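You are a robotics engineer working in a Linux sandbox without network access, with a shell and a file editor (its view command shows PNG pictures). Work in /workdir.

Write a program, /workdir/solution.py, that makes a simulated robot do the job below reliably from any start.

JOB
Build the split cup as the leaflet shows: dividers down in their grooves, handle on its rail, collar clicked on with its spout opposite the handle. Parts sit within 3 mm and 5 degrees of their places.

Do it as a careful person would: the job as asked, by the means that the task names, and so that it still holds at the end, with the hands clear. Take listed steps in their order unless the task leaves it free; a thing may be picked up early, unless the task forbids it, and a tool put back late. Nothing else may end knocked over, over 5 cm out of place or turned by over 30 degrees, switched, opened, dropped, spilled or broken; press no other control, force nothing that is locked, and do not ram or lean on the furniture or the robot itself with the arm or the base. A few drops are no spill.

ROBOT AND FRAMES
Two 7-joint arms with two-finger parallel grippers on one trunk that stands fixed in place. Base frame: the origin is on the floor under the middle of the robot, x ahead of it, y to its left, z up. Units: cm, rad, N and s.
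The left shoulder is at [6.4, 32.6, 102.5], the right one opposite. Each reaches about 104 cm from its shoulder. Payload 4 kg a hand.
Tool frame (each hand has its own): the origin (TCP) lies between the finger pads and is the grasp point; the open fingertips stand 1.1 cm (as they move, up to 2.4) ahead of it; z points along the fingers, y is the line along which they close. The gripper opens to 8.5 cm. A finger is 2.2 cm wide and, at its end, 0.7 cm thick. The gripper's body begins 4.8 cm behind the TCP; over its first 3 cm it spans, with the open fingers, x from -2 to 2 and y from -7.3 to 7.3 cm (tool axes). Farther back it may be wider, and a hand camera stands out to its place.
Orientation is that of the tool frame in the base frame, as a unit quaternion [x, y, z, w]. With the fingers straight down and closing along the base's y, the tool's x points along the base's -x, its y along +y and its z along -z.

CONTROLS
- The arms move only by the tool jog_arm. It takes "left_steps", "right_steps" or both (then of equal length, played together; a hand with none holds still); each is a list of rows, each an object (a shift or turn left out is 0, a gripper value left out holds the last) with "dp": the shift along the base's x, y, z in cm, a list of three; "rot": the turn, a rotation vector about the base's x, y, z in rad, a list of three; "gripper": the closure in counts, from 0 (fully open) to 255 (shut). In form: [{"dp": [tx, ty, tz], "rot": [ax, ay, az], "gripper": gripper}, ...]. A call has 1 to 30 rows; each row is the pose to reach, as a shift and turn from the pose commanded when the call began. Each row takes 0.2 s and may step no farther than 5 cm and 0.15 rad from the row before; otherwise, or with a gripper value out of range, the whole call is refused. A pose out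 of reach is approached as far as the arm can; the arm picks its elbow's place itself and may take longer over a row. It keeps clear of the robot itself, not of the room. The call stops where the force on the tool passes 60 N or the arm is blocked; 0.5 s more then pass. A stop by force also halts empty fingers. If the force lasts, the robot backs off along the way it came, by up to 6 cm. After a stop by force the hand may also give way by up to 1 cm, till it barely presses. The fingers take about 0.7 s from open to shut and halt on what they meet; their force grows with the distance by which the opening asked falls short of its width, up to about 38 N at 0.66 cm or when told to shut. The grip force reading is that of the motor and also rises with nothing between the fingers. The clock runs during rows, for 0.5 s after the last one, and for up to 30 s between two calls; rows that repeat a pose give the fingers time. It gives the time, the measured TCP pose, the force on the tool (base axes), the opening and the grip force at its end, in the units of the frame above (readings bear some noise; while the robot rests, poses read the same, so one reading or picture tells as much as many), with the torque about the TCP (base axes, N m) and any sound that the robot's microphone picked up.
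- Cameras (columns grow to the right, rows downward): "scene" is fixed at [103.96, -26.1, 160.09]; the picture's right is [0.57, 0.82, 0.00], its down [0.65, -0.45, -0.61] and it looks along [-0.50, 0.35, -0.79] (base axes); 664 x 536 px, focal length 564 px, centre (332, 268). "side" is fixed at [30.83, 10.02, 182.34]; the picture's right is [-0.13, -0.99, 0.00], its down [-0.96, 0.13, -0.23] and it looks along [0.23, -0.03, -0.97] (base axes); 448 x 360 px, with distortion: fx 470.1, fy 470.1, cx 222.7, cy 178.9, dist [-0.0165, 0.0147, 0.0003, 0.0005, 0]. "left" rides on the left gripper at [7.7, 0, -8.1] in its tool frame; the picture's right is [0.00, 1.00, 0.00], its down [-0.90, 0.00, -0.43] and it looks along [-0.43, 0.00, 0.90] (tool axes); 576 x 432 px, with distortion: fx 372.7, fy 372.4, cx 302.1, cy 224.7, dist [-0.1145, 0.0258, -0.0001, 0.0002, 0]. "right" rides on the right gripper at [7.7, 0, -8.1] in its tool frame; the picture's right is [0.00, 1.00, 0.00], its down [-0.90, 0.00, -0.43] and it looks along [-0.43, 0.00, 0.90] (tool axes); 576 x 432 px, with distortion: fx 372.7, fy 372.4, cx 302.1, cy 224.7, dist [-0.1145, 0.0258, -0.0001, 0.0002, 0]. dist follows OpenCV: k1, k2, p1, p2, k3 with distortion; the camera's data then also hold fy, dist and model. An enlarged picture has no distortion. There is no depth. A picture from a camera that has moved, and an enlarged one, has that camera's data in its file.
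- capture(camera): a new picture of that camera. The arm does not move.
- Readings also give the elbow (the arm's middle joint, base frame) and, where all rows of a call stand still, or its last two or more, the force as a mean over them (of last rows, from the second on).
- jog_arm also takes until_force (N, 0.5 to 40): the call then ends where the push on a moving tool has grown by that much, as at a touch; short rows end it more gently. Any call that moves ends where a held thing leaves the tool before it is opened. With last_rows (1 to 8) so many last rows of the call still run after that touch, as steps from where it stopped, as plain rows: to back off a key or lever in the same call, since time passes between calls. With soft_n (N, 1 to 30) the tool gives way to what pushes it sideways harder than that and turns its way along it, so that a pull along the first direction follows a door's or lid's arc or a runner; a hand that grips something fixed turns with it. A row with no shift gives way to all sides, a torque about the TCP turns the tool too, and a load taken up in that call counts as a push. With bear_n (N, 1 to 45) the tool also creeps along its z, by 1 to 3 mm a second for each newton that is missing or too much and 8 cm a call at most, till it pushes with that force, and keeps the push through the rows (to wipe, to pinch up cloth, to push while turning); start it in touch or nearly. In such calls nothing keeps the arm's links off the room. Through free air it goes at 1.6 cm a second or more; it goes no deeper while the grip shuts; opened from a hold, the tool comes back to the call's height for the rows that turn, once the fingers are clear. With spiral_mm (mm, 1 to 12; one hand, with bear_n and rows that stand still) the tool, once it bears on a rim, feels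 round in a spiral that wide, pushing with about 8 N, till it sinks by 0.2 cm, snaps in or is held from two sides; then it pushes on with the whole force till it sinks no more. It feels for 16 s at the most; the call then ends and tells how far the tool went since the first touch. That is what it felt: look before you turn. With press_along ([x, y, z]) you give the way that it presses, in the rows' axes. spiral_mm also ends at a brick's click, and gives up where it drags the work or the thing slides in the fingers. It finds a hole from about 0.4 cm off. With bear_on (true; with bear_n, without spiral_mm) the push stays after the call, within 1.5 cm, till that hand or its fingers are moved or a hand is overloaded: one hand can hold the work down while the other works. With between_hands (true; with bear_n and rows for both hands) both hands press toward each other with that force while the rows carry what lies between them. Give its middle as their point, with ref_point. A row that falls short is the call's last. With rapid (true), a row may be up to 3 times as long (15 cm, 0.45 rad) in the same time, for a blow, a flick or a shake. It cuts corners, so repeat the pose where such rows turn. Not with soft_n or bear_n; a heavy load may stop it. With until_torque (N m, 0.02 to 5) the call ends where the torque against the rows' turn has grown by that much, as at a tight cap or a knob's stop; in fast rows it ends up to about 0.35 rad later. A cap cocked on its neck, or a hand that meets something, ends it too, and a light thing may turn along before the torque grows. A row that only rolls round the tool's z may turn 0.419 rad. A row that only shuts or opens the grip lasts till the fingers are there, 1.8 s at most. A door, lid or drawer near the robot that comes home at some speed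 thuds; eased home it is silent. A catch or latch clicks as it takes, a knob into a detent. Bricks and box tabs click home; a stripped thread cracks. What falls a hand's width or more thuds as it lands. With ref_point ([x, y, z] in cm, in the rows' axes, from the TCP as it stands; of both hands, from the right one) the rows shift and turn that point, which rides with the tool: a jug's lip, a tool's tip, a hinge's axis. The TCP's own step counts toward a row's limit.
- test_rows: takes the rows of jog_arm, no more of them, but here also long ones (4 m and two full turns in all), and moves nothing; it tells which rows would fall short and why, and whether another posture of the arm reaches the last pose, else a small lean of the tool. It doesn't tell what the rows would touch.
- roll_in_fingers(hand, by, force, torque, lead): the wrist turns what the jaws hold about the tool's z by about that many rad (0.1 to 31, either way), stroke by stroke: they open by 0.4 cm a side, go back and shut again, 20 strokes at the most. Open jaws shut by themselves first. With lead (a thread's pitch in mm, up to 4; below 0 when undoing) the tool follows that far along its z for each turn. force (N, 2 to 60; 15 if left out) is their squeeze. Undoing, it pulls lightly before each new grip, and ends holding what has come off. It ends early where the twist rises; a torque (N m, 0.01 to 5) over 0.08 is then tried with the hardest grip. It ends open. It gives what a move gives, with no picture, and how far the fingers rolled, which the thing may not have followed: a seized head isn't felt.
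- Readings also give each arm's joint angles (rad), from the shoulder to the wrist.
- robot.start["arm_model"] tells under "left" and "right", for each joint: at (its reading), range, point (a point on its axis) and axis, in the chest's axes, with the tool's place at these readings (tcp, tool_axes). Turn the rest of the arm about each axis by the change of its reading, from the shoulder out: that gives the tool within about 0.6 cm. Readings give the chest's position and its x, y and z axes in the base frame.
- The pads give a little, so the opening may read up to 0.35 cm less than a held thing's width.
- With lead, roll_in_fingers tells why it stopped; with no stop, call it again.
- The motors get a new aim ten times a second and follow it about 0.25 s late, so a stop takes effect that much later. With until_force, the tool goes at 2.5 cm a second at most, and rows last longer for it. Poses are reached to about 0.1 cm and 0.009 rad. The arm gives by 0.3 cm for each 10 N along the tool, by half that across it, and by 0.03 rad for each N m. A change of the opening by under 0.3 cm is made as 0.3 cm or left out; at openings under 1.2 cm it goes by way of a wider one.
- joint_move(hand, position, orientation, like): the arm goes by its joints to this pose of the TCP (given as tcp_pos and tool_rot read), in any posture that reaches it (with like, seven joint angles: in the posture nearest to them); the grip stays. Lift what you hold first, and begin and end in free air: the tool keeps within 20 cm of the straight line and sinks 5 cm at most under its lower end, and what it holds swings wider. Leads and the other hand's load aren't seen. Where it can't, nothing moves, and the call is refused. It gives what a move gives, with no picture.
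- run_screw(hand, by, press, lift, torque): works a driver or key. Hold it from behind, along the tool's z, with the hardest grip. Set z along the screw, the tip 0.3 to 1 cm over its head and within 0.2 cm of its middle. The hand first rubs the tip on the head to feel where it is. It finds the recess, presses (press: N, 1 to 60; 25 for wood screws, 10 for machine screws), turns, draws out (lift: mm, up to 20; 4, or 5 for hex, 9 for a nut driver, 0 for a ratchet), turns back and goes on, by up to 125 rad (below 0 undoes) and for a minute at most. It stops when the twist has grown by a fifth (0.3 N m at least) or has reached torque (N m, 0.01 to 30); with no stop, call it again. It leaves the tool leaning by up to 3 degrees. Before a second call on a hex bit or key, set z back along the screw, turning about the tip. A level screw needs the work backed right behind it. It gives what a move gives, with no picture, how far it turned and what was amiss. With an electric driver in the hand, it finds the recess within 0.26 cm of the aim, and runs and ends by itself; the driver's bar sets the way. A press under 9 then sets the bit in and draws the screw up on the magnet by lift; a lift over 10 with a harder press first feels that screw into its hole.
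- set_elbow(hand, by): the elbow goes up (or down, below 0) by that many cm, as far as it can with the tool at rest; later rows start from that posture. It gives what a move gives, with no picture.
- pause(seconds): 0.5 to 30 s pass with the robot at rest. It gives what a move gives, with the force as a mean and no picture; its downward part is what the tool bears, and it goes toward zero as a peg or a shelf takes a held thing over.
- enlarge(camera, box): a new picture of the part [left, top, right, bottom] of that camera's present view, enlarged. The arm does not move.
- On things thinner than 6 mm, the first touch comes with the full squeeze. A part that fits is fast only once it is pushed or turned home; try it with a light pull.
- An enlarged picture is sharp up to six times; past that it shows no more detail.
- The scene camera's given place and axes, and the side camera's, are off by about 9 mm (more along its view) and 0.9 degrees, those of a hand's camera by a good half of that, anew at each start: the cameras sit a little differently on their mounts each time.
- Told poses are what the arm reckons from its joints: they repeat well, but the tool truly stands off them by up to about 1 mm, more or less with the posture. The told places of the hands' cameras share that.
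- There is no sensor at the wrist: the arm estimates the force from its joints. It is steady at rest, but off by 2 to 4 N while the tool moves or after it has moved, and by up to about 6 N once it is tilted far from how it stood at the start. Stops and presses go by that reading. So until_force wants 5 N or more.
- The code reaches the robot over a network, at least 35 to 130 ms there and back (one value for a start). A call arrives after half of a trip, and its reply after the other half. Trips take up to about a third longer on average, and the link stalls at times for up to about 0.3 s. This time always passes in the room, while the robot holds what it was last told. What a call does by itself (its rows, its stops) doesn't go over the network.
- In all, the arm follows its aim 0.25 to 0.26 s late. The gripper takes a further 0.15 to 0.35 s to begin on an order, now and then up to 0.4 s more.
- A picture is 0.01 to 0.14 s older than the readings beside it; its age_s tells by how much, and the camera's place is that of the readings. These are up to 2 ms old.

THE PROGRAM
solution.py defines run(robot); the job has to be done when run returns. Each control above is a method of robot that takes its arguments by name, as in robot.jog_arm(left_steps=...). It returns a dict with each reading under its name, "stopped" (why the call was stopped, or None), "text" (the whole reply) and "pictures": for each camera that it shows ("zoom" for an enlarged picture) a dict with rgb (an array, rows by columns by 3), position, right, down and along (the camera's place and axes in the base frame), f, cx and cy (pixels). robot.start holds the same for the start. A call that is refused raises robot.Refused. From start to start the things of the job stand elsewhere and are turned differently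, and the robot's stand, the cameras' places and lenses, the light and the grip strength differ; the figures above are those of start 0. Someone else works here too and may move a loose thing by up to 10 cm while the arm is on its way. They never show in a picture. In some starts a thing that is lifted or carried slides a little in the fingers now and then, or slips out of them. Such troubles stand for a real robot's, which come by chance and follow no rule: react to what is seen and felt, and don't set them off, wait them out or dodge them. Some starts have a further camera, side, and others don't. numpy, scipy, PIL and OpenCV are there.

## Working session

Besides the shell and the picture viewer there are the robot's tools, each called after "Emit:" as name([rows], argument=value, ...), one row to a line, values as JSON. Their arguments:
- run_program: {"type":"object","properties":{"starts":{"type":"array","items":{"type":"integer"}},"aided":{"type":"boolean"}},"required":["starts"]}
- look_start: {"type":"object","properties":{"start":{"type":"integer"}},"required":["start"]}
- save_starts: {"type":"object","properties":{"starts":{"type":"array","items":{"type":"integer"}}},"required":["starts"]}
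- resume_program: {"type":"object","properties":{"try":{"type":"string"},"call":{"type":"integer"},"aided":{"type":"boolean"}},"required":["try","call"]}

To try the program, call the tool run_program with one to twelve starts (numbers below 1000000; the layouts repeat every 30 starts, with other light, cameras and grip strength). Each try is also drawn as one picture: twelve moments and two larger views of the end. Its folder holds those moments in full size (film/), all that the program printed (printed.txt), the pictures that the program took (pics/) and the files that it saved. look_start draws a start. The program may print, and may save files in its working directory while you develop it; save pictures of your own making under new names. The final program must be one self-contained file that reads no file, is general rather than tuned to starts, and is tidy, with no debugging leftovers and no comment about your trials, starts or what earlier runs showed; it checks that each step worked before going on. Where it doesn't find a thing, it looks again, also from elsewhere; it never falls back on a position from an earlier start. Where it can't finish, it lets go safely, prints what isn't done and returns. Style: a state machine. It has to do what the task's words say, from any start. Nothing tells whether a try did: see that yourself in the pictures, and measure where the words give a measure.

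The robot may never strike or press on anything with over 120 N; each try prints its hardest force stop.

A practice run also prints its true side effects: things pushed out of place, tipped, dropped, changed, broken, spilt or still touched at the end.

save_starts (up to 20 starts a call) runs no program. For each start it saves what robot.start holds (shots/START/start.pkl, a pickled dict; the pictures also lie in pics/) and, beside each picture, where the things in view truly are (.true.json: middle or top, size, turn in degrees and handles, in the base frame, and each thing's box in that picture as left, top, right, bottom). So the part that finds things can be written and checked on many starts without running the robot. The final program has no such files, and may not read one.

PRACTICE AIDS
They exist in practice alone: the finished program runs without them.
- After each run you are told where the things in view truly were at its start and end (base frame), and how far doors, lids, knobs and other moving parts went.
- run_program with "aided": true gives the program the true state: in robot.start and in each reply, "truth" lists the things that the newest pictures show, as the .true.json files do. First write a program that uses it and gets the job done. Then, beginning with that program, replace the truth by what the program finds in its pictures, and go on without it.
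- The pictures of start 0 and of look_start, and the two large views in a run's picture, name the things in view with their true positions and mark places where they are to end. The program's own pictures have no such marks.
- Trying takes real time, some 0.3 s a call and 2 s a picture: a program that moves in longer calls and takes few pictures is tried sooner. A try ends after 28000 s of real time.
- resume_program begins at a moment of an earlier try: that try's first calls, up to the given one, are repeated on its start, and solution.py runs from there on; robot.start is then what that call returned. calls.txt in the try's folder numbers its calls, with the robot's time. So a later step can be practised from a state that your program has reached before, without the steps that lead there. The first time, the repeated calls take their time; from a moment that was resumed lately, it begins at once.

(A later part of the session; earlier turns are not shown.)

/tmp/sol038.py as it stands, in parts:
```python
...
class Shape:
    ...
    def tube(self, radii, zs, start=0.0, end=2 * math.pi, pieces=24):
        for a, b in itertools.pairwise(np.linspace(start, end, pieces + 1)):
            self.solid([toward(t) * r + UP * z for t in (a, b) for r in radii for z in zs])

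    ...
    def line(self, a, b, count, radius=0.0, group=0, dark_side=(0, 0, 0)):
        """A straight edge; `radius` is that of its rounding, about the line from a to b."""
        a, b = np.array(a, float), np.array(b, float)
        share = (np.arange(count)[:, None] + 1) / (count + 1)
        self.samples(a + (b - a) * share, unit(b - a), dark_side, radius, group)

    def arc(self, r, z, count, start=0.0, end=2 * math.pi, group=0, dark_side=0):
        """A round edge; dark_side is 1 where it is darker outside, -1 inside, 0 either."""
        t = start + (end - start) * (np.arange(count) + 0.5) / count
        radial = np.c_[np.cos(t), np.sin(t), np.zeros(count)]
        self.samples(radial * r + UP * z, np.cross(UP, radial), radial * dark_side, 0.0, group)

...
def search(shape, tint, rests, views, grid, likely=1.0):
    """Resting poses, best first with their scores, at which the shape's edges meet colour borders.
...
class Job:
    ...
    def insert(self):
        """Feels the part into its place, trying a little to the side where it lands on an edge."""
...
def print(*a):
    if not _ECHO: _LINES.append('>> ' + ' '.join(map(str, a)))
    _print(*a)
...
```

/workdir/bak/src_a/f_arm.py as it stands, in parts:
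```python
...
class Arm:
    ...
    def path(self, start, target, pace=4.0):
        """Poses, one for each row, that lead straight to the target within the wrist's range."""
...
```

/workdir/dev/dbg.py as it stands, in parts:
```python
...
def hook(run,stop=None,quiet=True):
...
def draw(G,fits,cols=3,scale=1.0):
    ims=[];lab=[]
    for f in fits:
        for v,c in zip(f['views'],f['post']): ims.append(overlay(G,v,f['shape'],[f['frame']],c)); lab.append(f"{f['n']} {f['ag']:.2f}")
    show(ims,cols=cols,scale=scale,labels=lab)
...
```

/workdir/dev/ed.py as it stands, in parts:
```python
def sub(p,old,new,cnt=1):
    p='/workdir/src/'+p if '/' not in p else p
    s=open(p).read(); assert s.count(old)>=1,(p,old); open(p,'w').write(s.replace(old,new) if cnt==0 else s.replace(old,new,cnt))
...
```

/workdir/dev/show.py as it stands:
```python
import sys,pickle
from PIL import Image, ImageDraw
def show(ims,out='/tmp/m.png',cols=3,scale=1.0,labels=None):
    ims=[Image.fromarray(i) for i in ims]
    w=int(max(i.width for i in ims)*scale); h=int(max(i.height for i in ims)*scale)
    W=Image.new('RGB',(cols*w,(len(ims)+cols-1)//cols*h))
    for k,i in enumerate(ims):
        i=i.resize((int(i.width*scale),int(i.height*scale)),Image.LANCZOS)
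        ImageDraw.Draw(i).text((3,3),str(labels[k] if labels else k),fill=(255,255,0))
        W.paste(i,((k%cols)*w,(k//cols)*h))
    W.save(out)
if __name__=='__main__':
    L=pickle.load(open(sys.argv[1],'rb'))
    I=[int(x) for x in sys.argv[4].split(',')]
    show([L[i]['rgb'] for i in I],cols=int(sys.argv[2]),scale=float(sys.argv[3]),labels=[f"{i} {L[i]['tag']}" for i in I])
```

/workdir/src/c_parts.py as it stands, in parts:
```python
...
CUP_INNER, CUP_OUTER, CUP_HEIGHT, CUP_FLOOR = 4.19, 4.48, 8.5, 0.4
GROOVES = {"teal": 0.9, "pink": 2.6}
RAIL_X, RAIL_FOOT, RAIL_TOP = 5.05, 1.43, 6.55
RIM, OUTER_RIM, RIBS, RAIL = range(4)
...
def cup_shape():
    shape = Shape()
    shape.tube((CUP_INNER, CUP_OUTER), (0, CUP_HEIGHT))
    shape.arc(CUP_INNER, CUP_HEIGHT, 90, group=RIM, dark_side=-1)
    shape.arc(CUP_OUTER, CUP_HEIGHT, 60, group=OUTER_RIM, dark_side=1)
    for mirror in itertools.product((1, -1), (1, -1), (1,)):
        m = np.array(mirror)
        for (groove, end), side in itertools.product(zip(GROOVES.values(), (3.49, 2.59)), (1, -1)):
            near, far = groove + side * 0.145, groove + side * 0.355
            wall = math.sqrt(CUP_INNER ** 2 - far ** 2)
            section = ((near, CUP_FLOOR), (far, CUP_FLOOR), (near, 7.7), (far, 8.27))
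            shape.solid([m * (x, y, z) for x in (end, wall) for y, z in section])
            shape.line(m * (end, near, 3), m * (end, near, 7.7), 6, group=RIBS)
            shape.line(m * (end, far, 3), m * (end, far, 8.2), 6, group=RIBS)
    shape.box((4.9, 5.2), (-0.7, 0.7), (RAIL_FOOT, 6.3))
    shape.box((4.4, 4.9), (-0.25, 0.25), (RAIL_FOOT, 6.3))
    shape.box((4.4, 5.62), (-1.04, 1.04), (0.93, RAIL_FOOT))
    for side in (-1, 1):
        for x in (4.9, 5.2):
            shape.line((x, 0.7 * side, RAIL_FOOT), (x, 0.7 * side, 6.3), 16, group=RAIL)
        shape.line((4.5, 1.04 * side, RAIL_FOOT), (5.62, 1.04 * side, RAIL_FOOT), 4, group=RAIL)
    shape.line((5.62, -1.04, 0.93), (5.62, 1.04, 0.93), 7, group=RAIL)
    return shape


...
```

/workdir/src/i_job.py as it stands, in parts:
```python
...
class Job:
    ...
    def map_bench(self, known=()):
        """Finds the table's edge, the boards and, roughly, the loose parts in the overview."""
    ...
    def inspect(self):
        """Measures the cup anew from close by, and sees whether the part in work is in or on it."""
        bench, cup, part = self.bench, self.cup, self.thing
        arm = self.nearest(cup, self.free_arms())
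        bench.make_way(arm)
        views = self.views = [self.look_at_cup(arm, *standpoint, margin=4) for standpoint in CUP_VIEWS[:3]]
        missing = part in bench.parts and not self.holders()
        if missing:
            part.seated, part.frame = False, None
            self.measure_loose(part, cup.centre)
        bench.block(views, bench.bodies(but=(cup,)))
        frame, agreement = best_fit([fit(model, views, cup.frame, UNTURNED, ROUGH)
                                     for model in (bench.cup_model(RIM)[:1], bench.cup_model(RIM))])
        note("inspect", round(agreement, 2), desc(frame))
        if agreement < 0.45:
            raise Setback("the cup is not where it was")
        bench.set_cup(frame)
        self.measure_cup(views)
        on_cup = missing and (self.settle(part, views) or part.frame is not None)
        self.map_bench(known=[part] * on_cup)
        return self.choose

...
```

View /tmp/m.png

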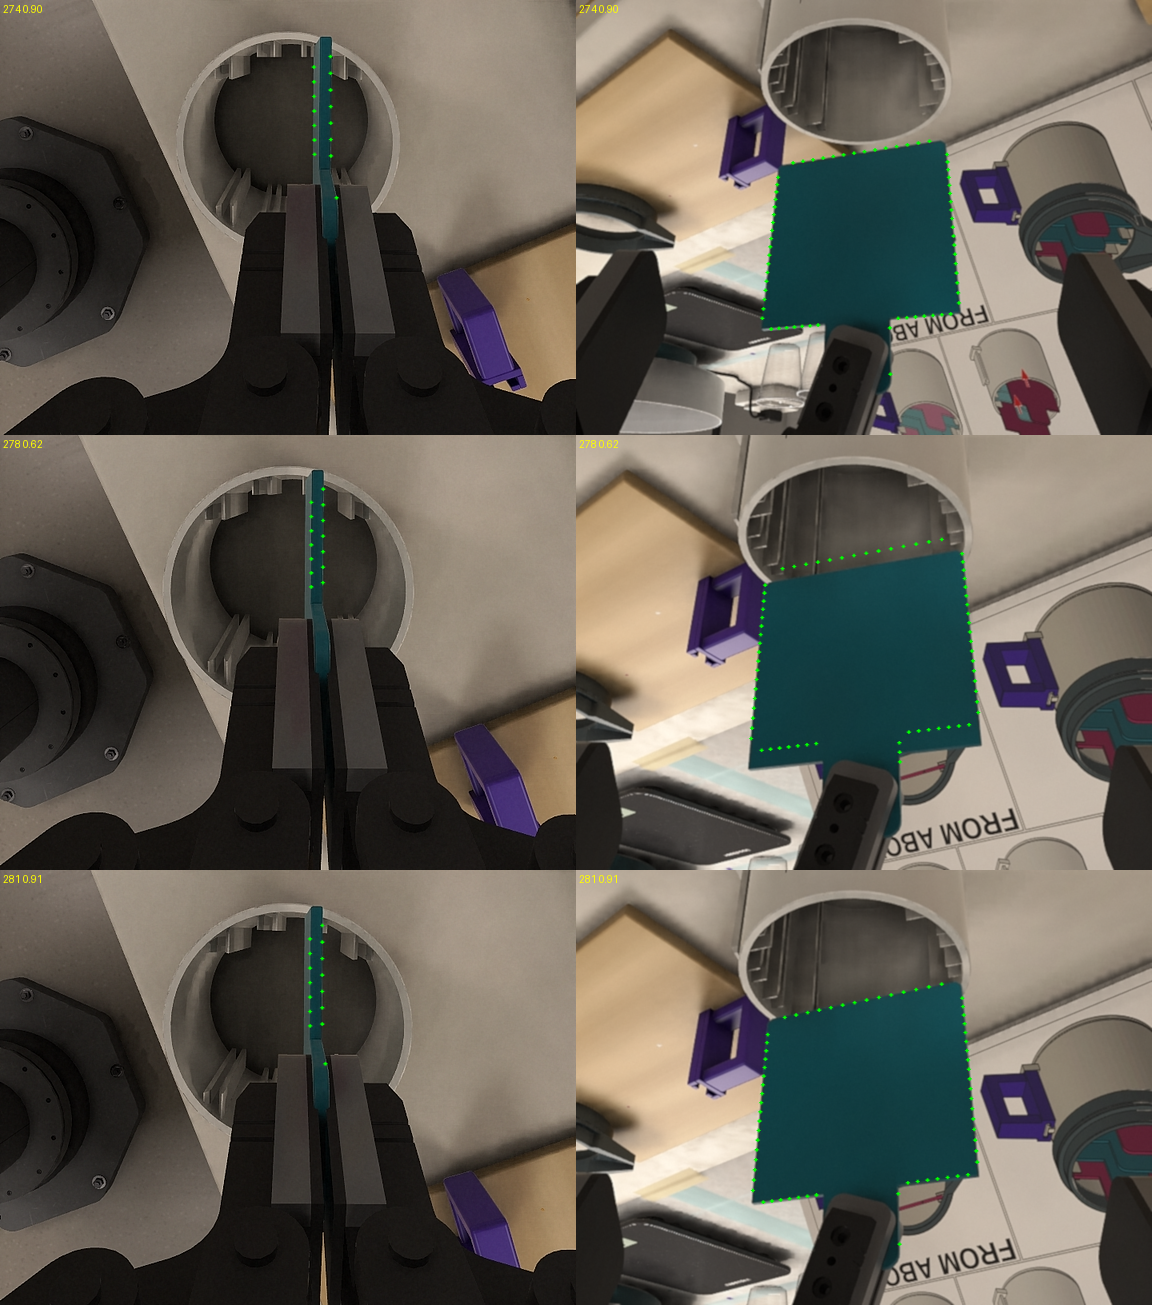

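```bash
cd /workdir && cat > /tmp/d1.py <<'E'
import sys; sys.path.insert(0,'/workdir/dev')
import dbg,pickle
G,fits=dbg.hook('038_start38',287)
for f in fits:
    if f['n']>=274 and len(f['shape'])!=1 or (f['n']>=274 and f['shape'][0].groups): print(f['n'],len(f['shape']),f['a'][1],G['desc'](f['guess']),'->',G['desc'](f['frame']),round(f['ag'],3))
sel=[f for f in fits if f['k'].get('register')][-5:]
dbg.draw(G,sel[:3],cols=2,scale=1.3)
E
python3 /tmp/d1.py
```

```text
end
274 1 (0.9, 0.5) [61.36  7.91 76.01] yaw -113.7 tilt 0.0 -> [61.36  8.04 75.99] yaw -113.7 tilt 0.0 1.0
274 3 (0.25, 0.15) [61.36  7.91 76.01] yaw -113.7 tilt 0.0 -> [61.36  8.04 75.99] yaw -113.9 tilt 0.0 0.975
274 3 (0.25, 0.15) [61.36  8.04 75.99] yaw -113.7 tilt 0.0 -> [61.36  8.04 75.98] yaw -113.7 tilt 0.0 0.914
274 3 (0.15, 0.1) [61.36  8.04 75.99] yaw -113.9 tilt 0.0 -> [61.36  8.04 75.98] yaw -113.7 tilt 0.0 0.914
278 1 (0.9, 0.5) [61.36  8.04 76.01] yaw -113.7 tilt 0.0 -> [61.38  8.01 76.01] yaw -113.7 tilt 0.0 0.99
278 3 (0.25, 0.15) [61.36  8.04 76.01] yaw -113.7 tilt 0.0 -> [61.38  8.01 76.01] yaw -112.0 tilt 0.0 0.827
278 3 (0.25, 0.15) [61.38  8.01 76.01] yaw -113.7 tilt 0.0 -> [61.38  8.01 76.01] yaw -112.1 tilt 0.0 0.832
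278 3 (0.15, 0.1) [61.38  8.01 76.01] yaw -112.1 tilt 0.0 -> [61.38  8.01 76.01] yaw -110.9 tilt 0.0 0.805
281 1 (0.9, 0.5) [61.38  8.01 76.01] yaw -110.9 tilt 0.0 -> [61.36  8.02 76.01] yaw -110.9 tilt 0.0 1.0
281 3 (0.25, 0.15) [61.38  8.01 76.01] yaw -110.9 tilt 0.0 -> [61.36  8.01 76.01] yaw -110.7 tilt 0.0 0.803
281 3 (0.25, 0.15) [61.36  8.02 76.01] yaw -110.9 tilt 0.0 -> [61.36  8.01 76.01] yaw -110.8 tilt 0.0 0.789
281 3 (0.15, 0.1) [61.36  8.01 76.01] yaw -110.7 tilt 0.0 -> [61.36  8.02 76.01] yaw -108.2 tilt 0.0 0.824
284 1 (0.9, 0.5) [61.36  8.02 76.01] yaw -108.2 tilt 0.0 -> [61.36  8.01 76.  ] yaw -108.2 tilt 0.0 1.0
284 3 (0.25, 0.15) [61.36  8.02 76.01] yaw -108.2 tilt 0.0 -> [61.36  8.01 76.  ] yaw -105.2 tilt 0.0 0.751
284 3 (0.25, 0.15) [61.36  8.01 76.  ] yaw -108.2 tilt 0.0 -> [61.36  8.01 76.  ] yaw -105.2 tilt 0.0 0.756
284 3 (0.15, 0.1) [61.36  8.01 76.  ] yaw -105.2 tilt 0.0 -> [61.36  8.01 76.  ] yaw -104.9 tilt 0.0 0.751
287 1 (0.9, 0.5) [61.36  8.01 76.01] yaw -104.9 tilt 0.0 -> [61.37  8.03 76.01] yaw -104.9 tilt 0.0 0.991
287 3 (0.25, 0.15) [61.36  8.01 76.01] yaw -104.9 tilt 0.0 -> [61.37  8.03 76.01] yaw -104.9 tilt 0.0 0.778
287 3 (0.25, 0.15) [61.37  8.03 76.01] yaw -104.9 tilt 0.0 -> [61.37  8.03 76.01] yaw -104.8 tilt 0.0 0.763
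287 3 (0.15, 0.1) [61.37  8.03 76.01] yaw -104.9 tilt 0.0 -> [61.37  8.03 76.02] yaw -104.7 tilt 0.0 0.758
```

View /tmp/m.png

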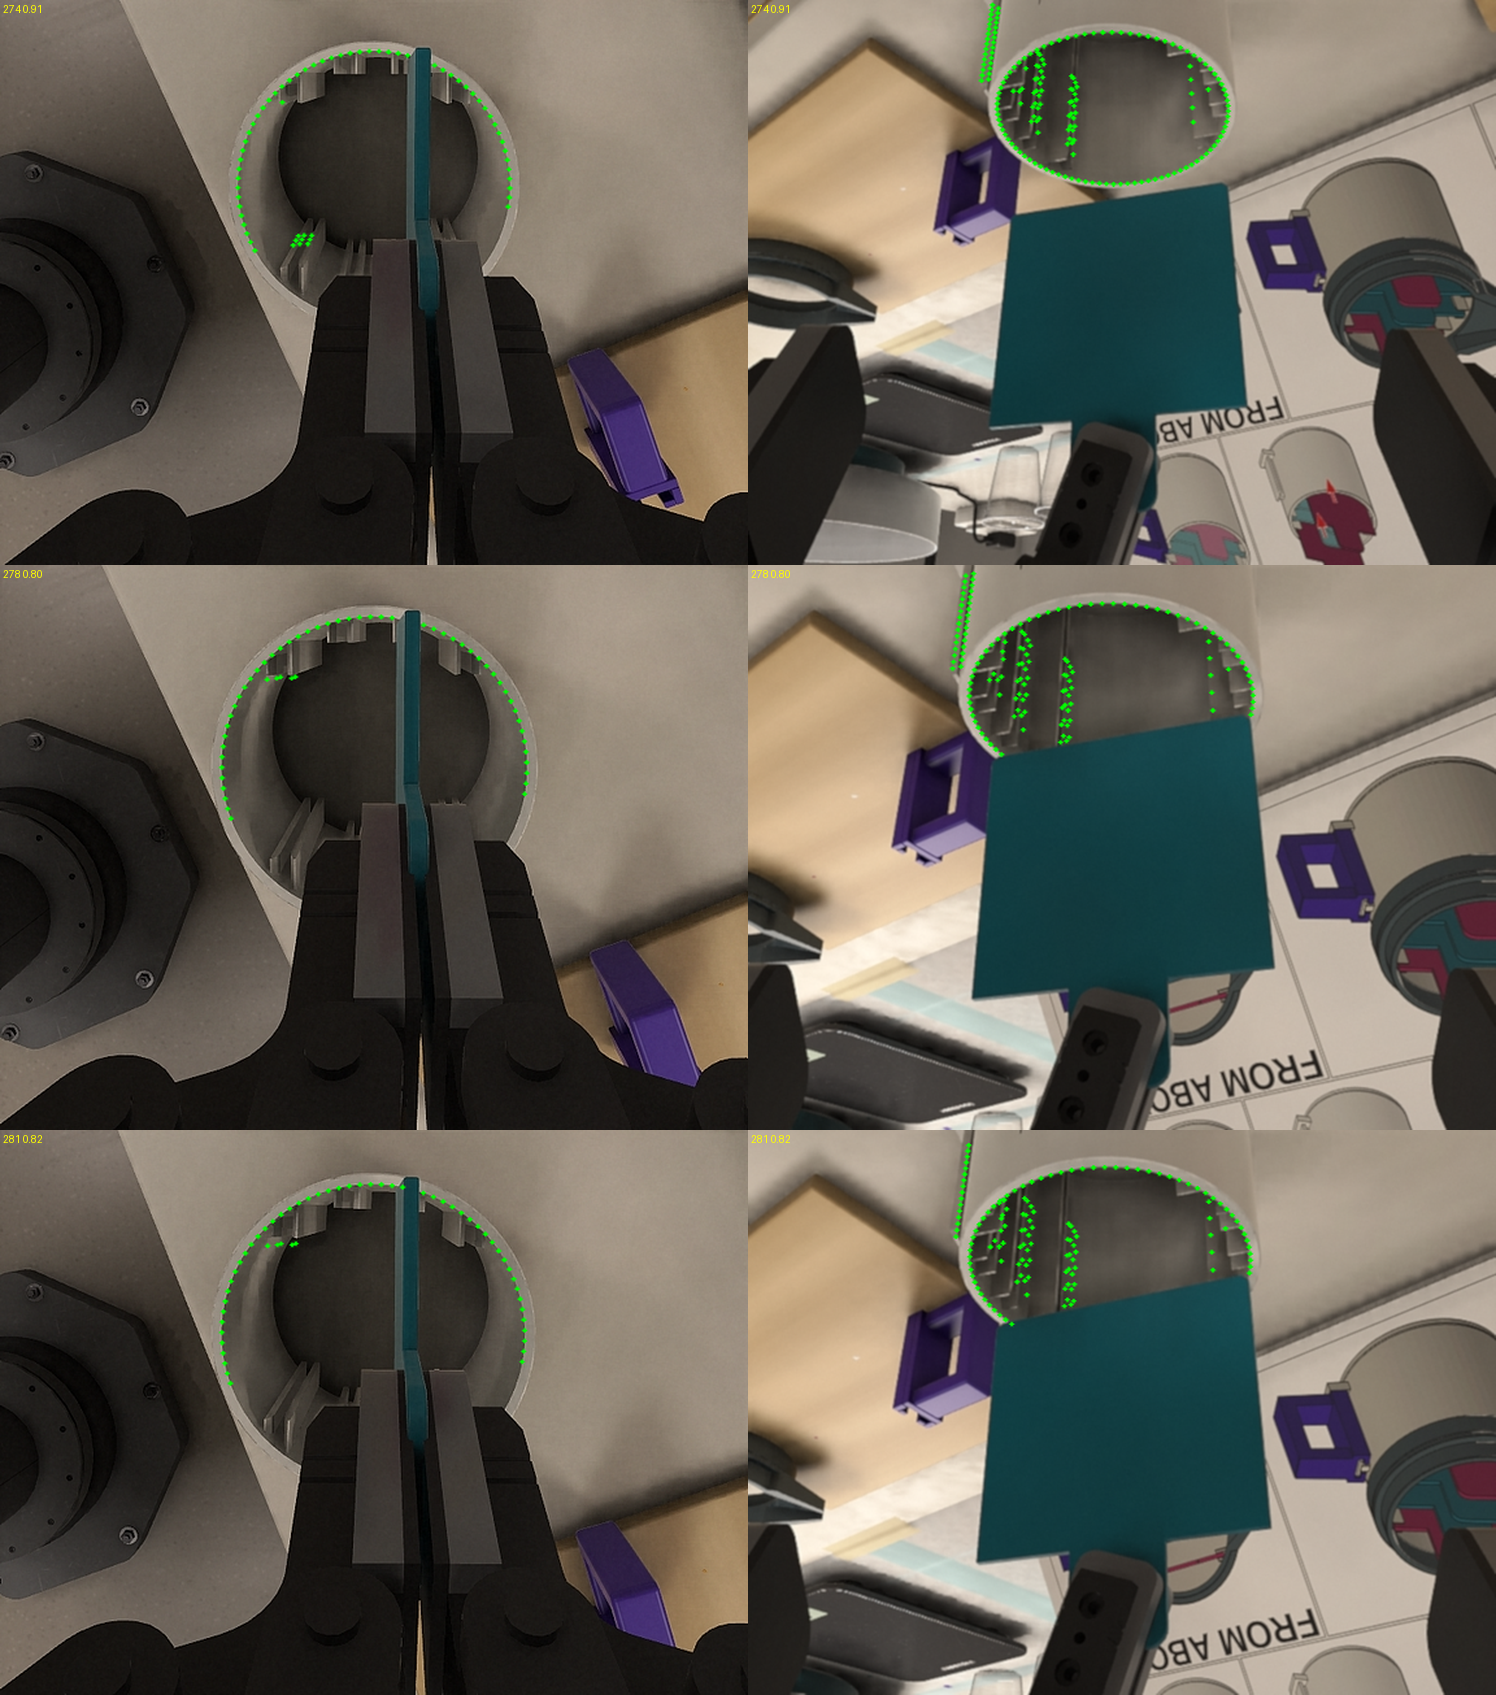

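```bash
cd /workdir && cat > dev/cupyaw.py <<'E'
import glob,re,sys,numpy as np,collections
D=collections.defaultdict(list)
for f in sorted(glob.glob('/workdir/runs/0[2-9]*/notes.txt')):
    if int(f.split('/')[-2][:3])<24: continue
    seated=0; state=''
    for l in open(f):
        m=re.search(r'STATE (\w+) (\w+)',l)
        if m: state=m[1]
        m=re.match(r'\[(\d+)\] cup ([\d.]+) t \[(.*?)\] r \[(.*?)\] <off \[(.*?)\] ([-\d.]+)',l)
        if m:
            D[(min(seated,6),state)].append((float(m[6]),float(m[4].split()[2]),np.hypot(*map(float,m[3].split()[:2])),float(m[2]),f.split('/')[-2],m[1]))
        m=re.match(r'\[\d+\] check \w+ ?\w* ([\d.]+)',l)
        if m and float(m[1])>0.5: seated+=1
for k in sorted(D):
    a=np.array([d[:4] for d in D[k]])
    print(k,len(a),'yaw err rms %.2f'%np.sqrt((a[:,0]**2).mean()),'step rms %.2f'%np.sqrt((a[:,1]**2).mean()),'shift p95 %.2f max %.2f'%(np.percentile(a[:,2],95),a[:,2].max()),'ag min %.2f'%a[:,3].min(),[(d[0],d[4][:3]+'_'+d[4][9:],d[5]) for d in D[k] if abs(d[0])>1.6])
E
python3 dev/cupyaw.py
```

```text
(0, 'align') 270 yaw err rms 1.04 step rms 0.42 shift p95 0.12 max 0.49 ag min 0.31 [(3.1, '038_38', '278'), (5.8, '038_38', '281'), (9.1, '038_38', '284'), (9.3, '038_38', '287'), (-3.9, '038_38', '750'), (-3.8, '038_38', '754'), (-4.0, '038_38', '813')]
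(0, 'check') 118 yaw err rms 0.80 step rms 0.83 shift p95 0.48 max 0.60 ag min 0.52 [(7.5, '038_38', '299')]
(0, 'press') 8 yaw err rms 0.71 step rms 0.28 shift p95 0.11 max 0.12 ag min 0.63 []
(1, 'align') 91 yaw err rms 0.36 step rms 0.11 shift p95 0.05 max 0.17 ag min 0.72 []
(1, 'check') 44 yaw err rms 0.38 step rms 0.98 shift p95 0.50 max 0.50 ag min 0.52 []
(1, 'press') 1 yaw err rms 0.30 step rms 0.32 shift p95 0.06 max 0.06 ag min 0.75 []
(2, 'align') 78 yaw err rms 0.36 step rms 0.13 shift p95 0.05 max 0.18 ag min 0.78 []
(2, 'check') 39 yaw err rms 0.26 step rms 0.59 shift p95 0.52 max 0.55 ag min 0.48 []
(3, 'align') 74 yaw err rms 6.32 step rms 0.17 shift p95 0.07 max 0.39 ag min 0.13 [(54.3, '028_16', '334')]
(3, 'check') 36 yaw err rms 0.42 step rms 0.98 shift p95 0.52 max 0.52 ag min 0.43 []
(4, 'align') 115 yaw err rms 0.38 step rms 0.18 shift p95 0.13 max 0.21 ag min 0.57 []
(4, 'check') 34 yaw err rms 0.37 step rms 0.33 shift p95 0.16 max 0.29 ag min 0.42 []
(5, 'align') 76 yaw err rms 0.31 step rms 0.18 shift p95 0.09 max 0.17 ag min 0.53 []
(5, 'check') 34 yaw err rms 0.74 step rms 0.62 shift p95 0.40 max 0.47 ag min 0.35 [(-2.3, '038_44', '407')]
(6, 'align') 2 yaw err rms 0.51 step rms 0.22 shift p95 0.06 max 0.06 ag min 0.73 []
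(6, 'check') 34 yaw err rms 0.97 step rms 0.53 shift p95 0.07 max 0.36 ag min 0.57 [(2.2, '026_18', '390'), (2.0, '026_6', '428'), (-2.9, '038_44', '438')]
(6, 'press') 33 yaw err rms 1.09 step rms 0.70 shift p95 0.11 max 0.14 ag min 0.49 [(1.8, '026_6', '414'), (1.9, '028_26', '508'), (-2.8, '038_44', '425')]
```

```bash
cd /workdir && cat > /tmp/d1.py <<'E'
import sys; sys.path.insert(0,'/workdir/dev')
import dbg,pickle
G,fits=dbg.hook('038_start38',351)
sel=[max([f for f in fits if f['n']==n and len(f['shape'])==1 and not f['shape'][0].groups],key=lambda f:f['ag']) for n in (341,347)]
dbg.draw(G,sel,cols=3,scale=0.9)
E
python3 /tmp/d1.py
```

```text
end
```

View /tmp/m.png

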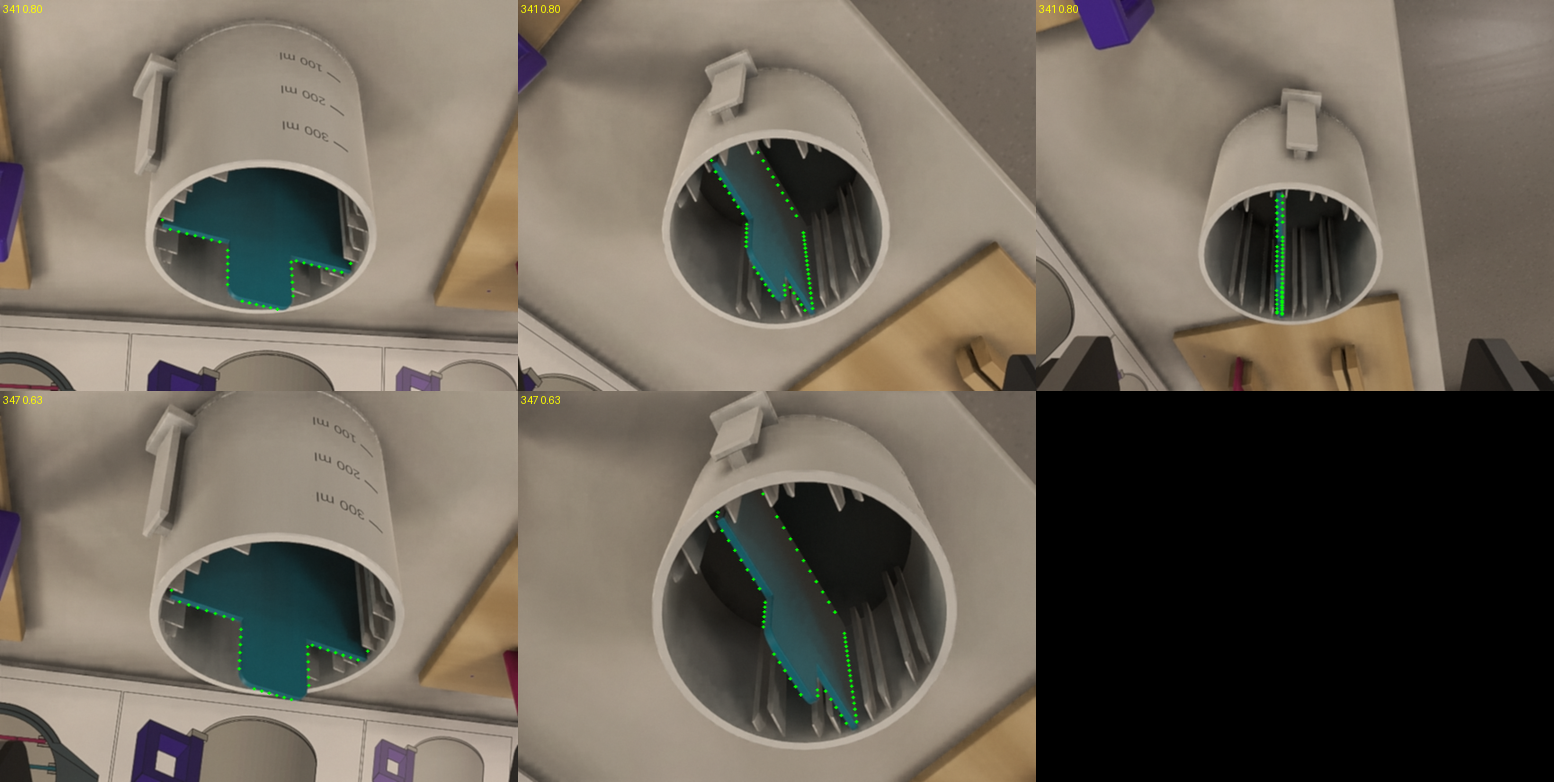

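```bash
cd /workdir && cat src/b_shape.py src/a_geom.py src/e_find.py; cat dev/ed.py
```

```text
# ---------------------------------------------------------------- shapes

class Shape:
    """A thing as convex solids, which hide what lies behind them, and sampled edges."""

    def __init__(self, channel=(0.33, 0.34, 0.33), outline_only=False):
        self.channel = np.array(channel, np.float32)
        self.outline_only = outline_only
        self.solids = []
        self.planes = np.zeros((0, 8, 4))
        self.points = np.zeros((0, 3))
        self.tangents = np.zeros((0, 3))
        self.dark_sides = np.zeros((0, 3))
        self.radii = np.zeros(0)
        self.groups = np.zeros(0, int)

    def solid(self, corners):
        corners = np.array(corners, float)
        planes = np.unique(ConvexHull(corners).equations.round(6), axis=0)
        self.solids.append(corners)
        self.planes = np.concatenate([self.planes, np.resize(planes, (1, 8, 4))])

    def box(self, xs, ys, zs):
        self.solid(list(itertools.product(xs, ys, zs)))

    def tube(self, radii, zs, start=0.0, end=2 * math.pi, pieces=24):
        for a, b in itertools.pairwise(np.linspace(start, end, pieces + 1)):
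            self.solid([toward(t) * r + UP * z for t in (a, b) for r in radii for z in zs])

    def samples(self, points, tangents, dark_sides, radius, group):
        self.points = np.vstack([self.points, points])
        self.tangents = np.vstack([self.tangents, np.broadcast_to(tangents, points.shape)])
        self.dark_sides = np.vstack([self.dark_sides, np.broadcast_to(dark_sides, points.shape)])
        self.radii = np.r_[self.radii, np.full(len(points), radius)]
        self.groups = np.r_[self.groups, np.full(len(points), group)]

    def line(self, a, b, count, radius=0.0, group=0, dark_side=(0, 0, 0)):
        """A straight edge; `radius` is that of its rounding, about the line from a to b."""
        a, b = np.array(a, float), np.array(b, float)
        share = (np.arange(count)[:, None] + 1) / (count + 1)
        self.samples(a + (b - a) * share, unit(b - a), dark_side, radius, group)

    def arc(self, r, z, count, start=0.0, end=2 * math.pi, group=0, dark_side=0):
        """A round edge; dark_side is 1 where it is darker outside, -1 inside, 0 either."""
        t = start + (end - start) * (np.arange(count) + 0.5) / count
        radial = np.c_[np.cos(t), np.sin(t), np.zeros(count)]
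        self.samples(radial * r + UP * z, np.cross(UP, radial), radial * dark_side, 0.0, group)

    def prism(self, outline, along, counts, radius=0.0):
        """The edges of a closed outline swept by the vector `along`."""
        outline = np.array(outline, float)
        for a, b, count in zip(outline, np.roll(outline, -1, 0), counts):
            self.line(a, b, count, radius)
            self.line(a + along, b + along, count, radius)
            self.line(a, a + along, round(np.linalg.norm(along) * 2.5), radius)

    def crossed(self, eye, points, until):
        """Whether each ray from eye to its point, up to that share of its length, meets a solid."""
        normals, offsets = self.planes[..., :3].reshape(-1, 3), self.planes[..., 3].ravel()
        start = normals @ eye + offsets
        rate = (points - eye) @ normals.T
        rate[np.abs(rate) < 1e-9] = 1e-9
        cut = -start / rate
        grid = (len(points), len(self.planes), 8)
        enter = np.where(rate < 0, cut, 0.0).reshape(grid).max(2)
        leave = np.where(rate > 0, cut, np.inf).reshape(grid).min(2)
        return (enter < np.minimum(leave, np.reshape(until, (-1, 1)))).any(1)

    def distance(self, points):
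        """Distance of each point from the nearest solid (a lower bound; negative inside)."""
        normals, offsets = self.planes[..., :3].reshape(-1, 3), self.planes[..., 3].ravel()
        by_faces = (points @ normals.T + offsets).reshape(len(points), -1, 8).max(2)
        low, high = np.array([(solid.min(0), solid.max(0)) for solid in self.solids]).swapaxes(0, 1)
        by_box = np.linalg.norm(points[:, None] - np.clip(points[:, None], low, high), axis=2)
        return np.where(by_box > 0, np.maximum(by_faces, by_box), by_faces).min(1)

    def corners(self):
        return np.concatenate(self.solids)


import contextlib
import itertools
import math
from dataclasses import dataclass
from typing import NamedTuple

import cv2
import numpy as np
from scipy import ndimage
from scipy.spatial import ConvexHull
from scipy.spatial.distance import cdist
from scipy.spatial.transform import Rotation

# ---------------------------------------------------------------- poses

rad = math.radians
UP = np.array([0.0, 0.0, 1.0])


def unit(v):
    return v / max(np.linalg.norm(v), 1e-12)


def wrap(angle):
    return (angle + math.pi) % (2 * math.pi) - math.pi


def rotvec(matrix):
    return Rotation.from_matrix(matrix[:3, :3]).as_rotvec()


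def pose(position=(0, 0, 0), turn=(0, 0, 0)):
    """4x4 pose from a position and a rotation vector."""
    result = np.eye(4)
    result[:3, :3] = Rotation.from_rotvec(np.array(turn, float)).as_matrix()
    result[:3, 3] = position
    return result


def spin(x=0.0, y=0.0, z=0.0):
    return pose(turn=(x, y, z))


def shift(x=0.0, y=0.0, z=0.0):
    return pose((x, y, z))


def inverse(frame):
    return np.linalg.inv(frame)


def apply(frame, points):
    return np.asarray(points, float) @ frame[:3, :3].T + frame[:3, 3]


def apart(a, b):
    """Distance and angle between two poses."""
    return np.linalg.norm(a[:3, 3] - b[:3, 3]), np.linalg.norm(rotvec(inverse(a) @ b))


def heading_of(v):
    return math.atan2(v[1], v[0])


def toward(angle):
    return np.array([math.cos(angle), math.sin(angle), 0.0])


def angle_between(a, b):
    return math.atan2(np.linalg.norm(np.cross(a, b)), np.dot(a, b))


def swing(a, b):
    """Rotation vector of the shortest turn from direction a to direction b."""
    return unit(np.cross(a, b)) * angle_between(a, b)


def straight(start, target, pace, turns=0):
    """Poses, one for each row, that lead to the target, with so many whole twists on top."""
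    lean = swing(start[:3, 2], target[:3, 2])
    twist = rotvec(inverse(pose(turn=lean) @ start) @ target)[2] + 2 * math.pi * turns
    travel = target[:3, 3] - start[:3, 3]
    turning = math.hypot(twist, np.linalg.norm(lean))
    count = max(1, math.ceil(max(np.linalg.norm(travel) / pace, turning / 0.13)))
    return [pose(start[:3, 3] + travel * s, lean * s) @ pose(turn=rotvec(start)) @ spin(z=twist * s)
            for s in np.arange(1, count + 1) / count]


def tool_down(position, heading, pitch=0.0):
    """Fingers down, the camera facing `heading`; pitch swings the fingers that way."""
    return pose(position, (0, 0, heading)) @ spin(y=math.pi - pitch)


# ---------------------------------------------------------------- finding things

def tint_mask(view, tint):
    """The pixels of a colour, judged against the white of the table."""
    if "tints" not in view.layers:
        logs = np.log(cv2.GaussianBlur(view.rgb, (0, 0), 0.8) + 4)
        light = logs.mean(2)
        pale = (light > np.percentile(light, 55)) & (np.ptp(logs, axis=2) < 0.35) & (light < 5.5)
        if view.mount.white is None:
            view.mount.white = np.median(logs[pale], 0)
        view.layers["tints"] = logs - view.mount.white
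    logs = view.layers["tints"]
    red, blue, light = logs[..., 0] - logs[..., 1], logs[..., 2] - logs[..., 1], logs.mean(2)
    if tint == "teal":
        mask = (red < -0.33) & (blue > -0.1) & (blue < 0.35)
    elif tint == "pink":
        mask = (red > 0.55) & (blue > 0.1) & (red > blue)
    elif tint == "purple":
        mask = (blue > 0.35) & (blue > red + 0.2) & (red > -0.05)
    elif tint == "grey":
        mask = (blue - red > 0.04) & (np.abs(red + 0.1) < 0.12) & (light < -0.25) & (light > -1.9)
        mask = ndimage.binary_opening(ndimage.binary_closing(mask, iterations=1), iterations=1)
    else:
        mask = (blue - red < -0.3) & (blue < -0.15)
    return mask


def open_pixels(view):
    """The pixels in which the camera's own fingers are not in the way."""
    if "open" not in view.layers:
        mask = np.ones(view.rgb.shape[:2], np.uint8)
        shape, frame = view.blockers[0]
        for corners in shape.solids:
            local = apply(inverse(view.camera) @ frame, corners)
            if local[:, 2].min() > 0.5:
                cv2.fillConvexPoly(mask, cv2.convexHull(view.pixels(local).astype(np.int32)), 0)
        view.layers["open"] = cv2.erode(mask, np.ones((15, 15), np.uint8)).astype(np.float32)
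    return view.layers["open"]


class Grid:
    """Square cells over a level area; the first index runs along x."""

    def __init__(self, low, high, cell):
        self.low, self.cell = np.array(low[:2], float), cell
        self.size = np.ceil((np.array(high[:2]) - self.low) / cell).astype(int) + 1
        self.x, self.y = self.low[:, None, None] + cell * np.indices(self.size)

    def distance(self, point):
        return np.hypot(self.x - point[0], self.y - point[1])

    def warp(self, view, image, z):
        """What the view shows of the level plane at height z; 0 outside the picture."""
        cells = np.array([[0, self.cell, self.low[0]], [self.cell, 0, self.low[1]], [0, 0, z], [0, 0, 1]])
        lens = np.array([[view.f, 0, view.centre[0]], [0, view.f, view.centre[1]], [0, 0, 1]])
        return cv2.warpPerspective(image, lens @ (inverse(view.camera) @ cells)[:3], self.size[::-1],
                                   flags=cv2.INTER_LINEAR | cv2.WARP_INVERSE_MAP)

    def blend(self, views, images, z, doubt):
        """The mean over the views that see each cell, less where few of them do."""
        total = sum(self.warp(v, image * open_pixels(v), z) for v, image in zip(views, images))
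        return total / (sum(self.warp(v, open_pixels(v), z) for v in views) + doubt)

    def peak(self, score):
        index = np.unravel_index(score.argmax(), score.shape)
        return float(score[index]), self.x[index], self.y[index]


def find_leaflet(pairs):
    """The sloping plane of the leaflet's print as (normal toward the robot, offset), or None."""
    sift, points = cv2.SIFT_create(), []
    for pair in pairs:
        (marks_a, codes_a), (marks_b, codes_b) = [
            sift.detectAndCompute(v.rgb.mean(2).astype(np.uint8), open_pixels(v).astype(np.uint8))
            for v in pair]
        if min(len(marks_a), len(marks_b)) < 2:
            continue
        eye_a, eye_b = (view.camera[:3, 3] for view in pair)
        for best, second in cv2.BFMatcher().knnMatch(codes_a, codes_b, k=2):
            rays = np.c_[pair[0].ray(marks_a[best.queryIdx].pt), -pair[1].ray(marks_b[best.trainIdx].pt)]
            depth = np.linalg.lstsq(rays, eye_b - eye_a, rcond=None)[0]
            meets = np.linalg.norm(rays @ depth - (eye_b - eye_a)) < 0.5 and 15 < depth[0] < 100
            if best.distance < 0.8 * second.distance and meets:
                points.append(eye_a + rays[:, 0] * depth[0])
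    if len(points) < 25:
        return None
    points, chance, inliers = np.array(points), np.random.default_rng(0), []
    for a, b, c in points[chance.integers(len(points), size=(3000, 3))]:
        normal = unit(np.cross(b - a, c - a))
        if abs(normal[0]) > 0.6:
            inliers = max(inliers, points[np.abs((points - a) @ normal) < 0.7], key=len)
    if len(inliers) < 25:
        return None
    middle = inliers.mean(0)
    normal = np.linalg.svd(inliers - middle, full_matrices=False)[2][2]
    normal *= -np.sign(normal[0])
    return normal, -normal @ middle


def find_rim(views, grid, heights):
    """Score and middle of the likeliest sharp ring of the cup's size that is darker inside."""
    reach = round((CUP_INNER + 1.5) / grid.cell)
    offsets = np.indices((2 * reach + 1,) * 2) - reach
    radii = np.maximum(np.hypot(*offsets), 1)
    sharp, soft = (np.exp(-0.5 * ((radii * grid.cell - CUP_INNER) / w) ** 2) for w in (0.15, 0.6))
    kernels = (offsets / radii * (sharp / sharp.sum() - 0.8 * soft / soft.sum())).astype(np.float32)
    greys = [np.log(cv2.GaussianBlur(view.rgb.mean(2), (0, 0), 0.7) + 4) for view in views]
    found = []
    for z in heights:
        total = seen = 0
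        for view, grey in zip(views, greys):
            valid = ndimage.minimum_filter(grid.warp(view, open_pixels(view), z), 3)
            slope = np.array(np.gradient(grid.warp(view, grey, z)))
            slope *= valid / (np.hypot(*slope) + 0.05)
            score = sum(cv2.filter2D(s, -1, kernel) for s, kernel in zip(slope, kernels))
            total, seen = total + ndimage.maximum_filter(score, 5), seen + valid
        value, x, y = grid.peak(cv2.blur(total, (3, 3)) / (cv2.blur(seen, (reach, reach)) + 1))
        found.append((value, np.array([x, y, z])))
    return max(found, key=lambda entry: entry[0])


def centre_on_rim(view, cup):
    """Gives the view the play that lays the rim which it shows on the rim of the cup's pose."""
    rim = apply(cup, UP * CUP_HEIGHT)
    _, seen = find_rim([view], Grid(rim - 8, rim + 8, 0.15), rim[2] + np.arange(-2, 2.1, 0.5))
    view.play[:3] = (rim - seen) @ view.camera[:3, :3]


def find_table_edge(views, grid, z):
    """The x of the long line where the picture turns lighter toward the things."""
    slopes = []
    for view in views:
        valid = ndimage.minimum_filter(grid.warp(view, open_pixels(view), z), 5) > 0.99
        slope = np.gradient(grid.warp(view, np.log(view.rgb[..., 2] + 4), z), axis=0)
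        slopes.append(np.percentile(np.where(valid, slope, 0), 40, axis=1))
    strength = np.sum(np.maximum(slopes, 0), 0)
    return grid.x[np.flatnonzero(strength > 0.35 * strength.max())[-1], 0]


def fill_boards(wood):
    """The mask with each large patch filled to the rectangle round it and the rest left out."""
    filled = np.zeros(wood.shape, np.uint8)
    patches, count = ndimage.label(ndimage.binary_opening(wood, iterations=2))
    for label in range(1, count + 1):
        cells = np.argwhere(patches == label)[:, ::-1].astype(np.int32)
        if len(cells) > 150:
            cv2.fillConvexPoly(filled, cv2.boxPoints(cv2.minAreaRect(cells)).round().astype(np.int32), 1)
    return filled > 0


def search(shape, tint, rests, views, grid, likely=1.0):
    """Resting poses, best first with their scores, at which the shape's edges meet colour borders.

    `rests` are the ways of lying about the grid's origin; each is tried at every turn and cell.
    Standing upright counts as a little likelier than the others, and `likely` weighs the cells.
    """
    middle = np.r_[grid.x.mean(), grid.y.mean(), rests[0][2, 3]]
    nearness = []
    for view in views:
        mask = tint_mask(view, tint)
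        border = mask & ~ndimage.binary_erosion(mask, border_value=1)
        width = 1.3 * grid.cell * view.f / np.linalg.norm(middle - view.camera[:3, 3])
        distance = cv2.distanceTransform((~border).astype(np.uint8), cv2.DIST_L2, 3)
        nearness.append(1 / (1 + (np.minimum(distance, 500) / width) ** 2))
    points = shape.points[::max(1, len(shape.points) // 80)]
    pad, levels, found = math.ceil(np.linalg.norm(points, axis=1).max() / grid.cell) + 1, {}, []
    wide = Grid(grid.low - pad * grid.cell, grid.low + (grid.size + pad) * grid.cell, grid.cell)
    for rest, turn in itertools.product(rests, np.arange(0, 2 * math.pi, rad(10))):
        frame, score = spin(z=turn) @ rest, np.zeros(grid.size, np.float32)
        for x, y, z in np.round(apply(frame, points) / grid.cell).astype(int) + (pad, pad, 0):
            if z not in levels:
                levels[z] = wide.blend(views, nearness, z * grid.cell, doubt=0.5)
            score += levels[z][x:x + grid.size[0], y:y + grid.size[1]]
        value, x, y = grid.peak(score * likely / len(points))
        found.append((value if rest[2, 2] > 0.99 else 0.92 * value, shift(x, y) @ frame))
    return sorted(found, key=lambda entry: -entry[0])


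def sub(p,old,new,cnt=1):
    p='/workdir/src/'+p if '/' not in p else p
    s=open(p).read(); assert s.count(old)>=1,(p,old); open(p,'w').write(s.replace(old,new) if cnt==0 else s.replace(old,new,cnt))
def between(p,a,b,new):
    p='/workdir/src/'+p if '/' not in p else p
    s=open(p).read(); i=s.index(a); j=s.index(b,i) if b else len(s); open(p,'w').write(s[:i]+new+s[j:])
```

```bash
cd /workdir && cat > /tmp/e6.py <<'E'
import sys; sys.path.insert(0,'/workdir/dev')
from ed import *
sub('i_job.py','self.map_bench(known=[part] * on_cup)','self.map_bench(known=[part] if on_cup else [])')
sub('c_parts.py','''            shape.line(m * (end, near, 3), m * (end, near, 7.7), 6, group=RIBS)
            shape.line(m * (end, far, 3), m * (end, far, 8.2), 6, group=RIBS)
''','''            for y, z in section[2:]:
                shape.line(m * (end, y, CUP_DARK), m * (end, y, z), 6, group=RIBS)
                shape.line(m * (end, y, z), m * (wall, y, z), 2, group=RIBS)
''')
sub('c_parts.py','''    shape.arc(CUP_INNER, CUP_HEIGHT, 90''','''    shape.tube((0, CUP_OUTER), (0, CUP_DARK), pieces=8)
    shape.arc(CUP_INNER, CUP_HEIGHT, 90''')
sub('c_parts.py','''GROOVES =''','''CUP_DARK = 3.0  # below this height, nothing inside the cup can be made out
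GROOVES =''')
E
python3 /tmp/e6.py
cat > dev/reall.sh <<'E'
#!/bin/bash
# dev/reall.sh PREFIX OUTDIR: replays all tries of a run against src
mkdir -p $2; cd /workdir
ls -d runs/$1* | xargs -n1 basename | OMP_NUM_THREADS=1 OPENBLAS_NUM_THREADS=1 xargs -P2 -I{} sh -c "python3 dev/replay.py {} ${3:-9999} > $2/{}.txt 2>&1"
E
chmod +x dev/reall.sh; grep -n "\* *(\|\] \*\|) \* " src/*.py | grep -v "^src/[abcd]" | cut -c1-150 | head -40
```

```text
src/e_find.py:84:                points.append(eye_a + rays[:, 0] * depth[0])
src/e_find.py:103:    offsets = np.indices((2 * reach + 1,) * 2) - reach
src/e_find.py:105:    sharp, soft = (np.exp(-0.5 * ((radii * grid.cell - CUP_INNER) / w) ** 2) for w in (0.15, 0.6))
src/e_find.py:106:    kernels = (offsets / radii * (sharp / sharp.sum() - 0.8 * soft / soft.sum())).astype(np.float32)
src/e_find.py:167:    wide = Grid(grid.low - pad * grid.cell, grid.low + (grid.size + pad) * grid.cell, grid.cell)
src/f_arm.py:68:        across = unit(UP - line * line[2]) * math.sqrt(UPPER_ARM ** 2 - along ** 2)
src/f_arm.py:187:        self.link.call("jog_arm", **{f"{self.name}_steps": [{"gripper": counts}] * 3})
src/f_arm.py:203:        pixels = self.lens["f"] * flat * (1 + k1 * squared + k2 * squared ** 2)
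src/f_arm.py:209:        return [int(v) for v in (*corner, *(corner + size))]
src/g_things.py:68:        grasps += grasps_at(out * (CUP_INNER + CUP_OUTER) / 2 + UP * (CUP_HEIGHT - 1), out, -UP, 0.4, 1.5, 1.3,
src/g_things.py:78:        point = (x, face * (DIVIDER_HALF + FINGER_HALF * math.sin(rad(abs(pitch)))), z)
src/g_things.py:86:    tab, width = UP * (DIVIDER_HEIGHT - 1.1), DIVIDER_WIDTHS[colour]
src/g_things.py:94:        pinches += grasps_at((k * (width / 2 - 1.1), 0, 3.5), (0, 1, 0), (-k, 0, 0), 2 * DIVIDER_HALF,
src/g_things.py:96:        end_pinches += flat_pinches(k * (TAB_HALF + FINGER_HALF + 0.25), DIVIDER_SHOULDER / 2, UP,
src/g_things.py:128:            point = out * 4.4 + UP * (1.4 + FINGER_HALF * math.sin(rad(abs(pitch))))
src/g_things.py:136:    touch = toward(angle) * COLLAR_OUTER + UP * COLLAR_HEIGHT
src/h_bench.py:124:            beside = toward(heading_of(way) + rad(turn)) * min(distance, np.linalg.norm(way[:2]))
src/h_bench.py:143:            between = arm.shoulder + (between - arm.shoulder) * drawn
src/h_bench.py:197:        return max(LIFT, on_cup * (CUP_HEIGHT + 1 - local[:, 2].min()))
src/h_bench.py:207:        return tool_down((36, 46 * arm.side, 108), rad(70) * arm.side)
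src/h_bench.py:239:            eye = middle - frame[:3, :3] @ SIGHT * (distance + farther)
src/h_bench.py:273:            inner = ndimage.distance_transform_edt(np.pad(area, 1))[1:-1, 1:-1] * self.grid.cell
src/i_job.py:13:                *((sunk, swung, WIDE) for sunk in (0.5, 1.7, 3) for swung in (0, 18, -18)))
src/i_job.py:92:        aside = np.array([2, -3, 1]) * (self.surveys % 3)
src/i_job.py:98:                place = (place + aside) * (1, arm.side, 1)
src/i_job.py:99:                bench.travel(arm, tool_down(place, rad(heading) * arm.side, rad(13)))
src/i_job.py:130:        return -(offset + normal[2] * z) / normal[0]
src/i_job.py:154:        likely = np.where(bench.wood, 1, 0.88) * (grid.distance(self.cup.frame[:3, 3]) > 5)
src/i_job.py:157:                likely[grid.distance(part.missed) < 5] *= 0.8
src/i_job.py:163:            frames += [frame] * (score > 0.37)
src/i_job.py:272:        face = wrap(2 * (heading_of(part.frame[:3, 1]) - bearing)) / 2
src/i_job.py:297:        tilts = [np.eye(4)] + [pose(UP * 0.4, rad(10) * toward(rad(way))) for way in range(0, 360, 60)]
src/i_job.py:389:                frames = [pose(place, UP * rad(turn) * taker.side) @ spin(y=rad(45)) @ spin(z=rad(face))
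src/i_job.py:433:        arm.least_gap = max(arm.gap / 3, pinch * (grasp.width - 1))
src/i_job.py:515:        aside = pose(self.cup.frame[:3, 0] * part.standoff)
src/i_job.py:599:            plans.append((touches, sum(costs) + 10 * (1 - leftward)))
src/i_job.py:661:        undone += ["collar not clicked on"] * (not self.link.snapped)
```

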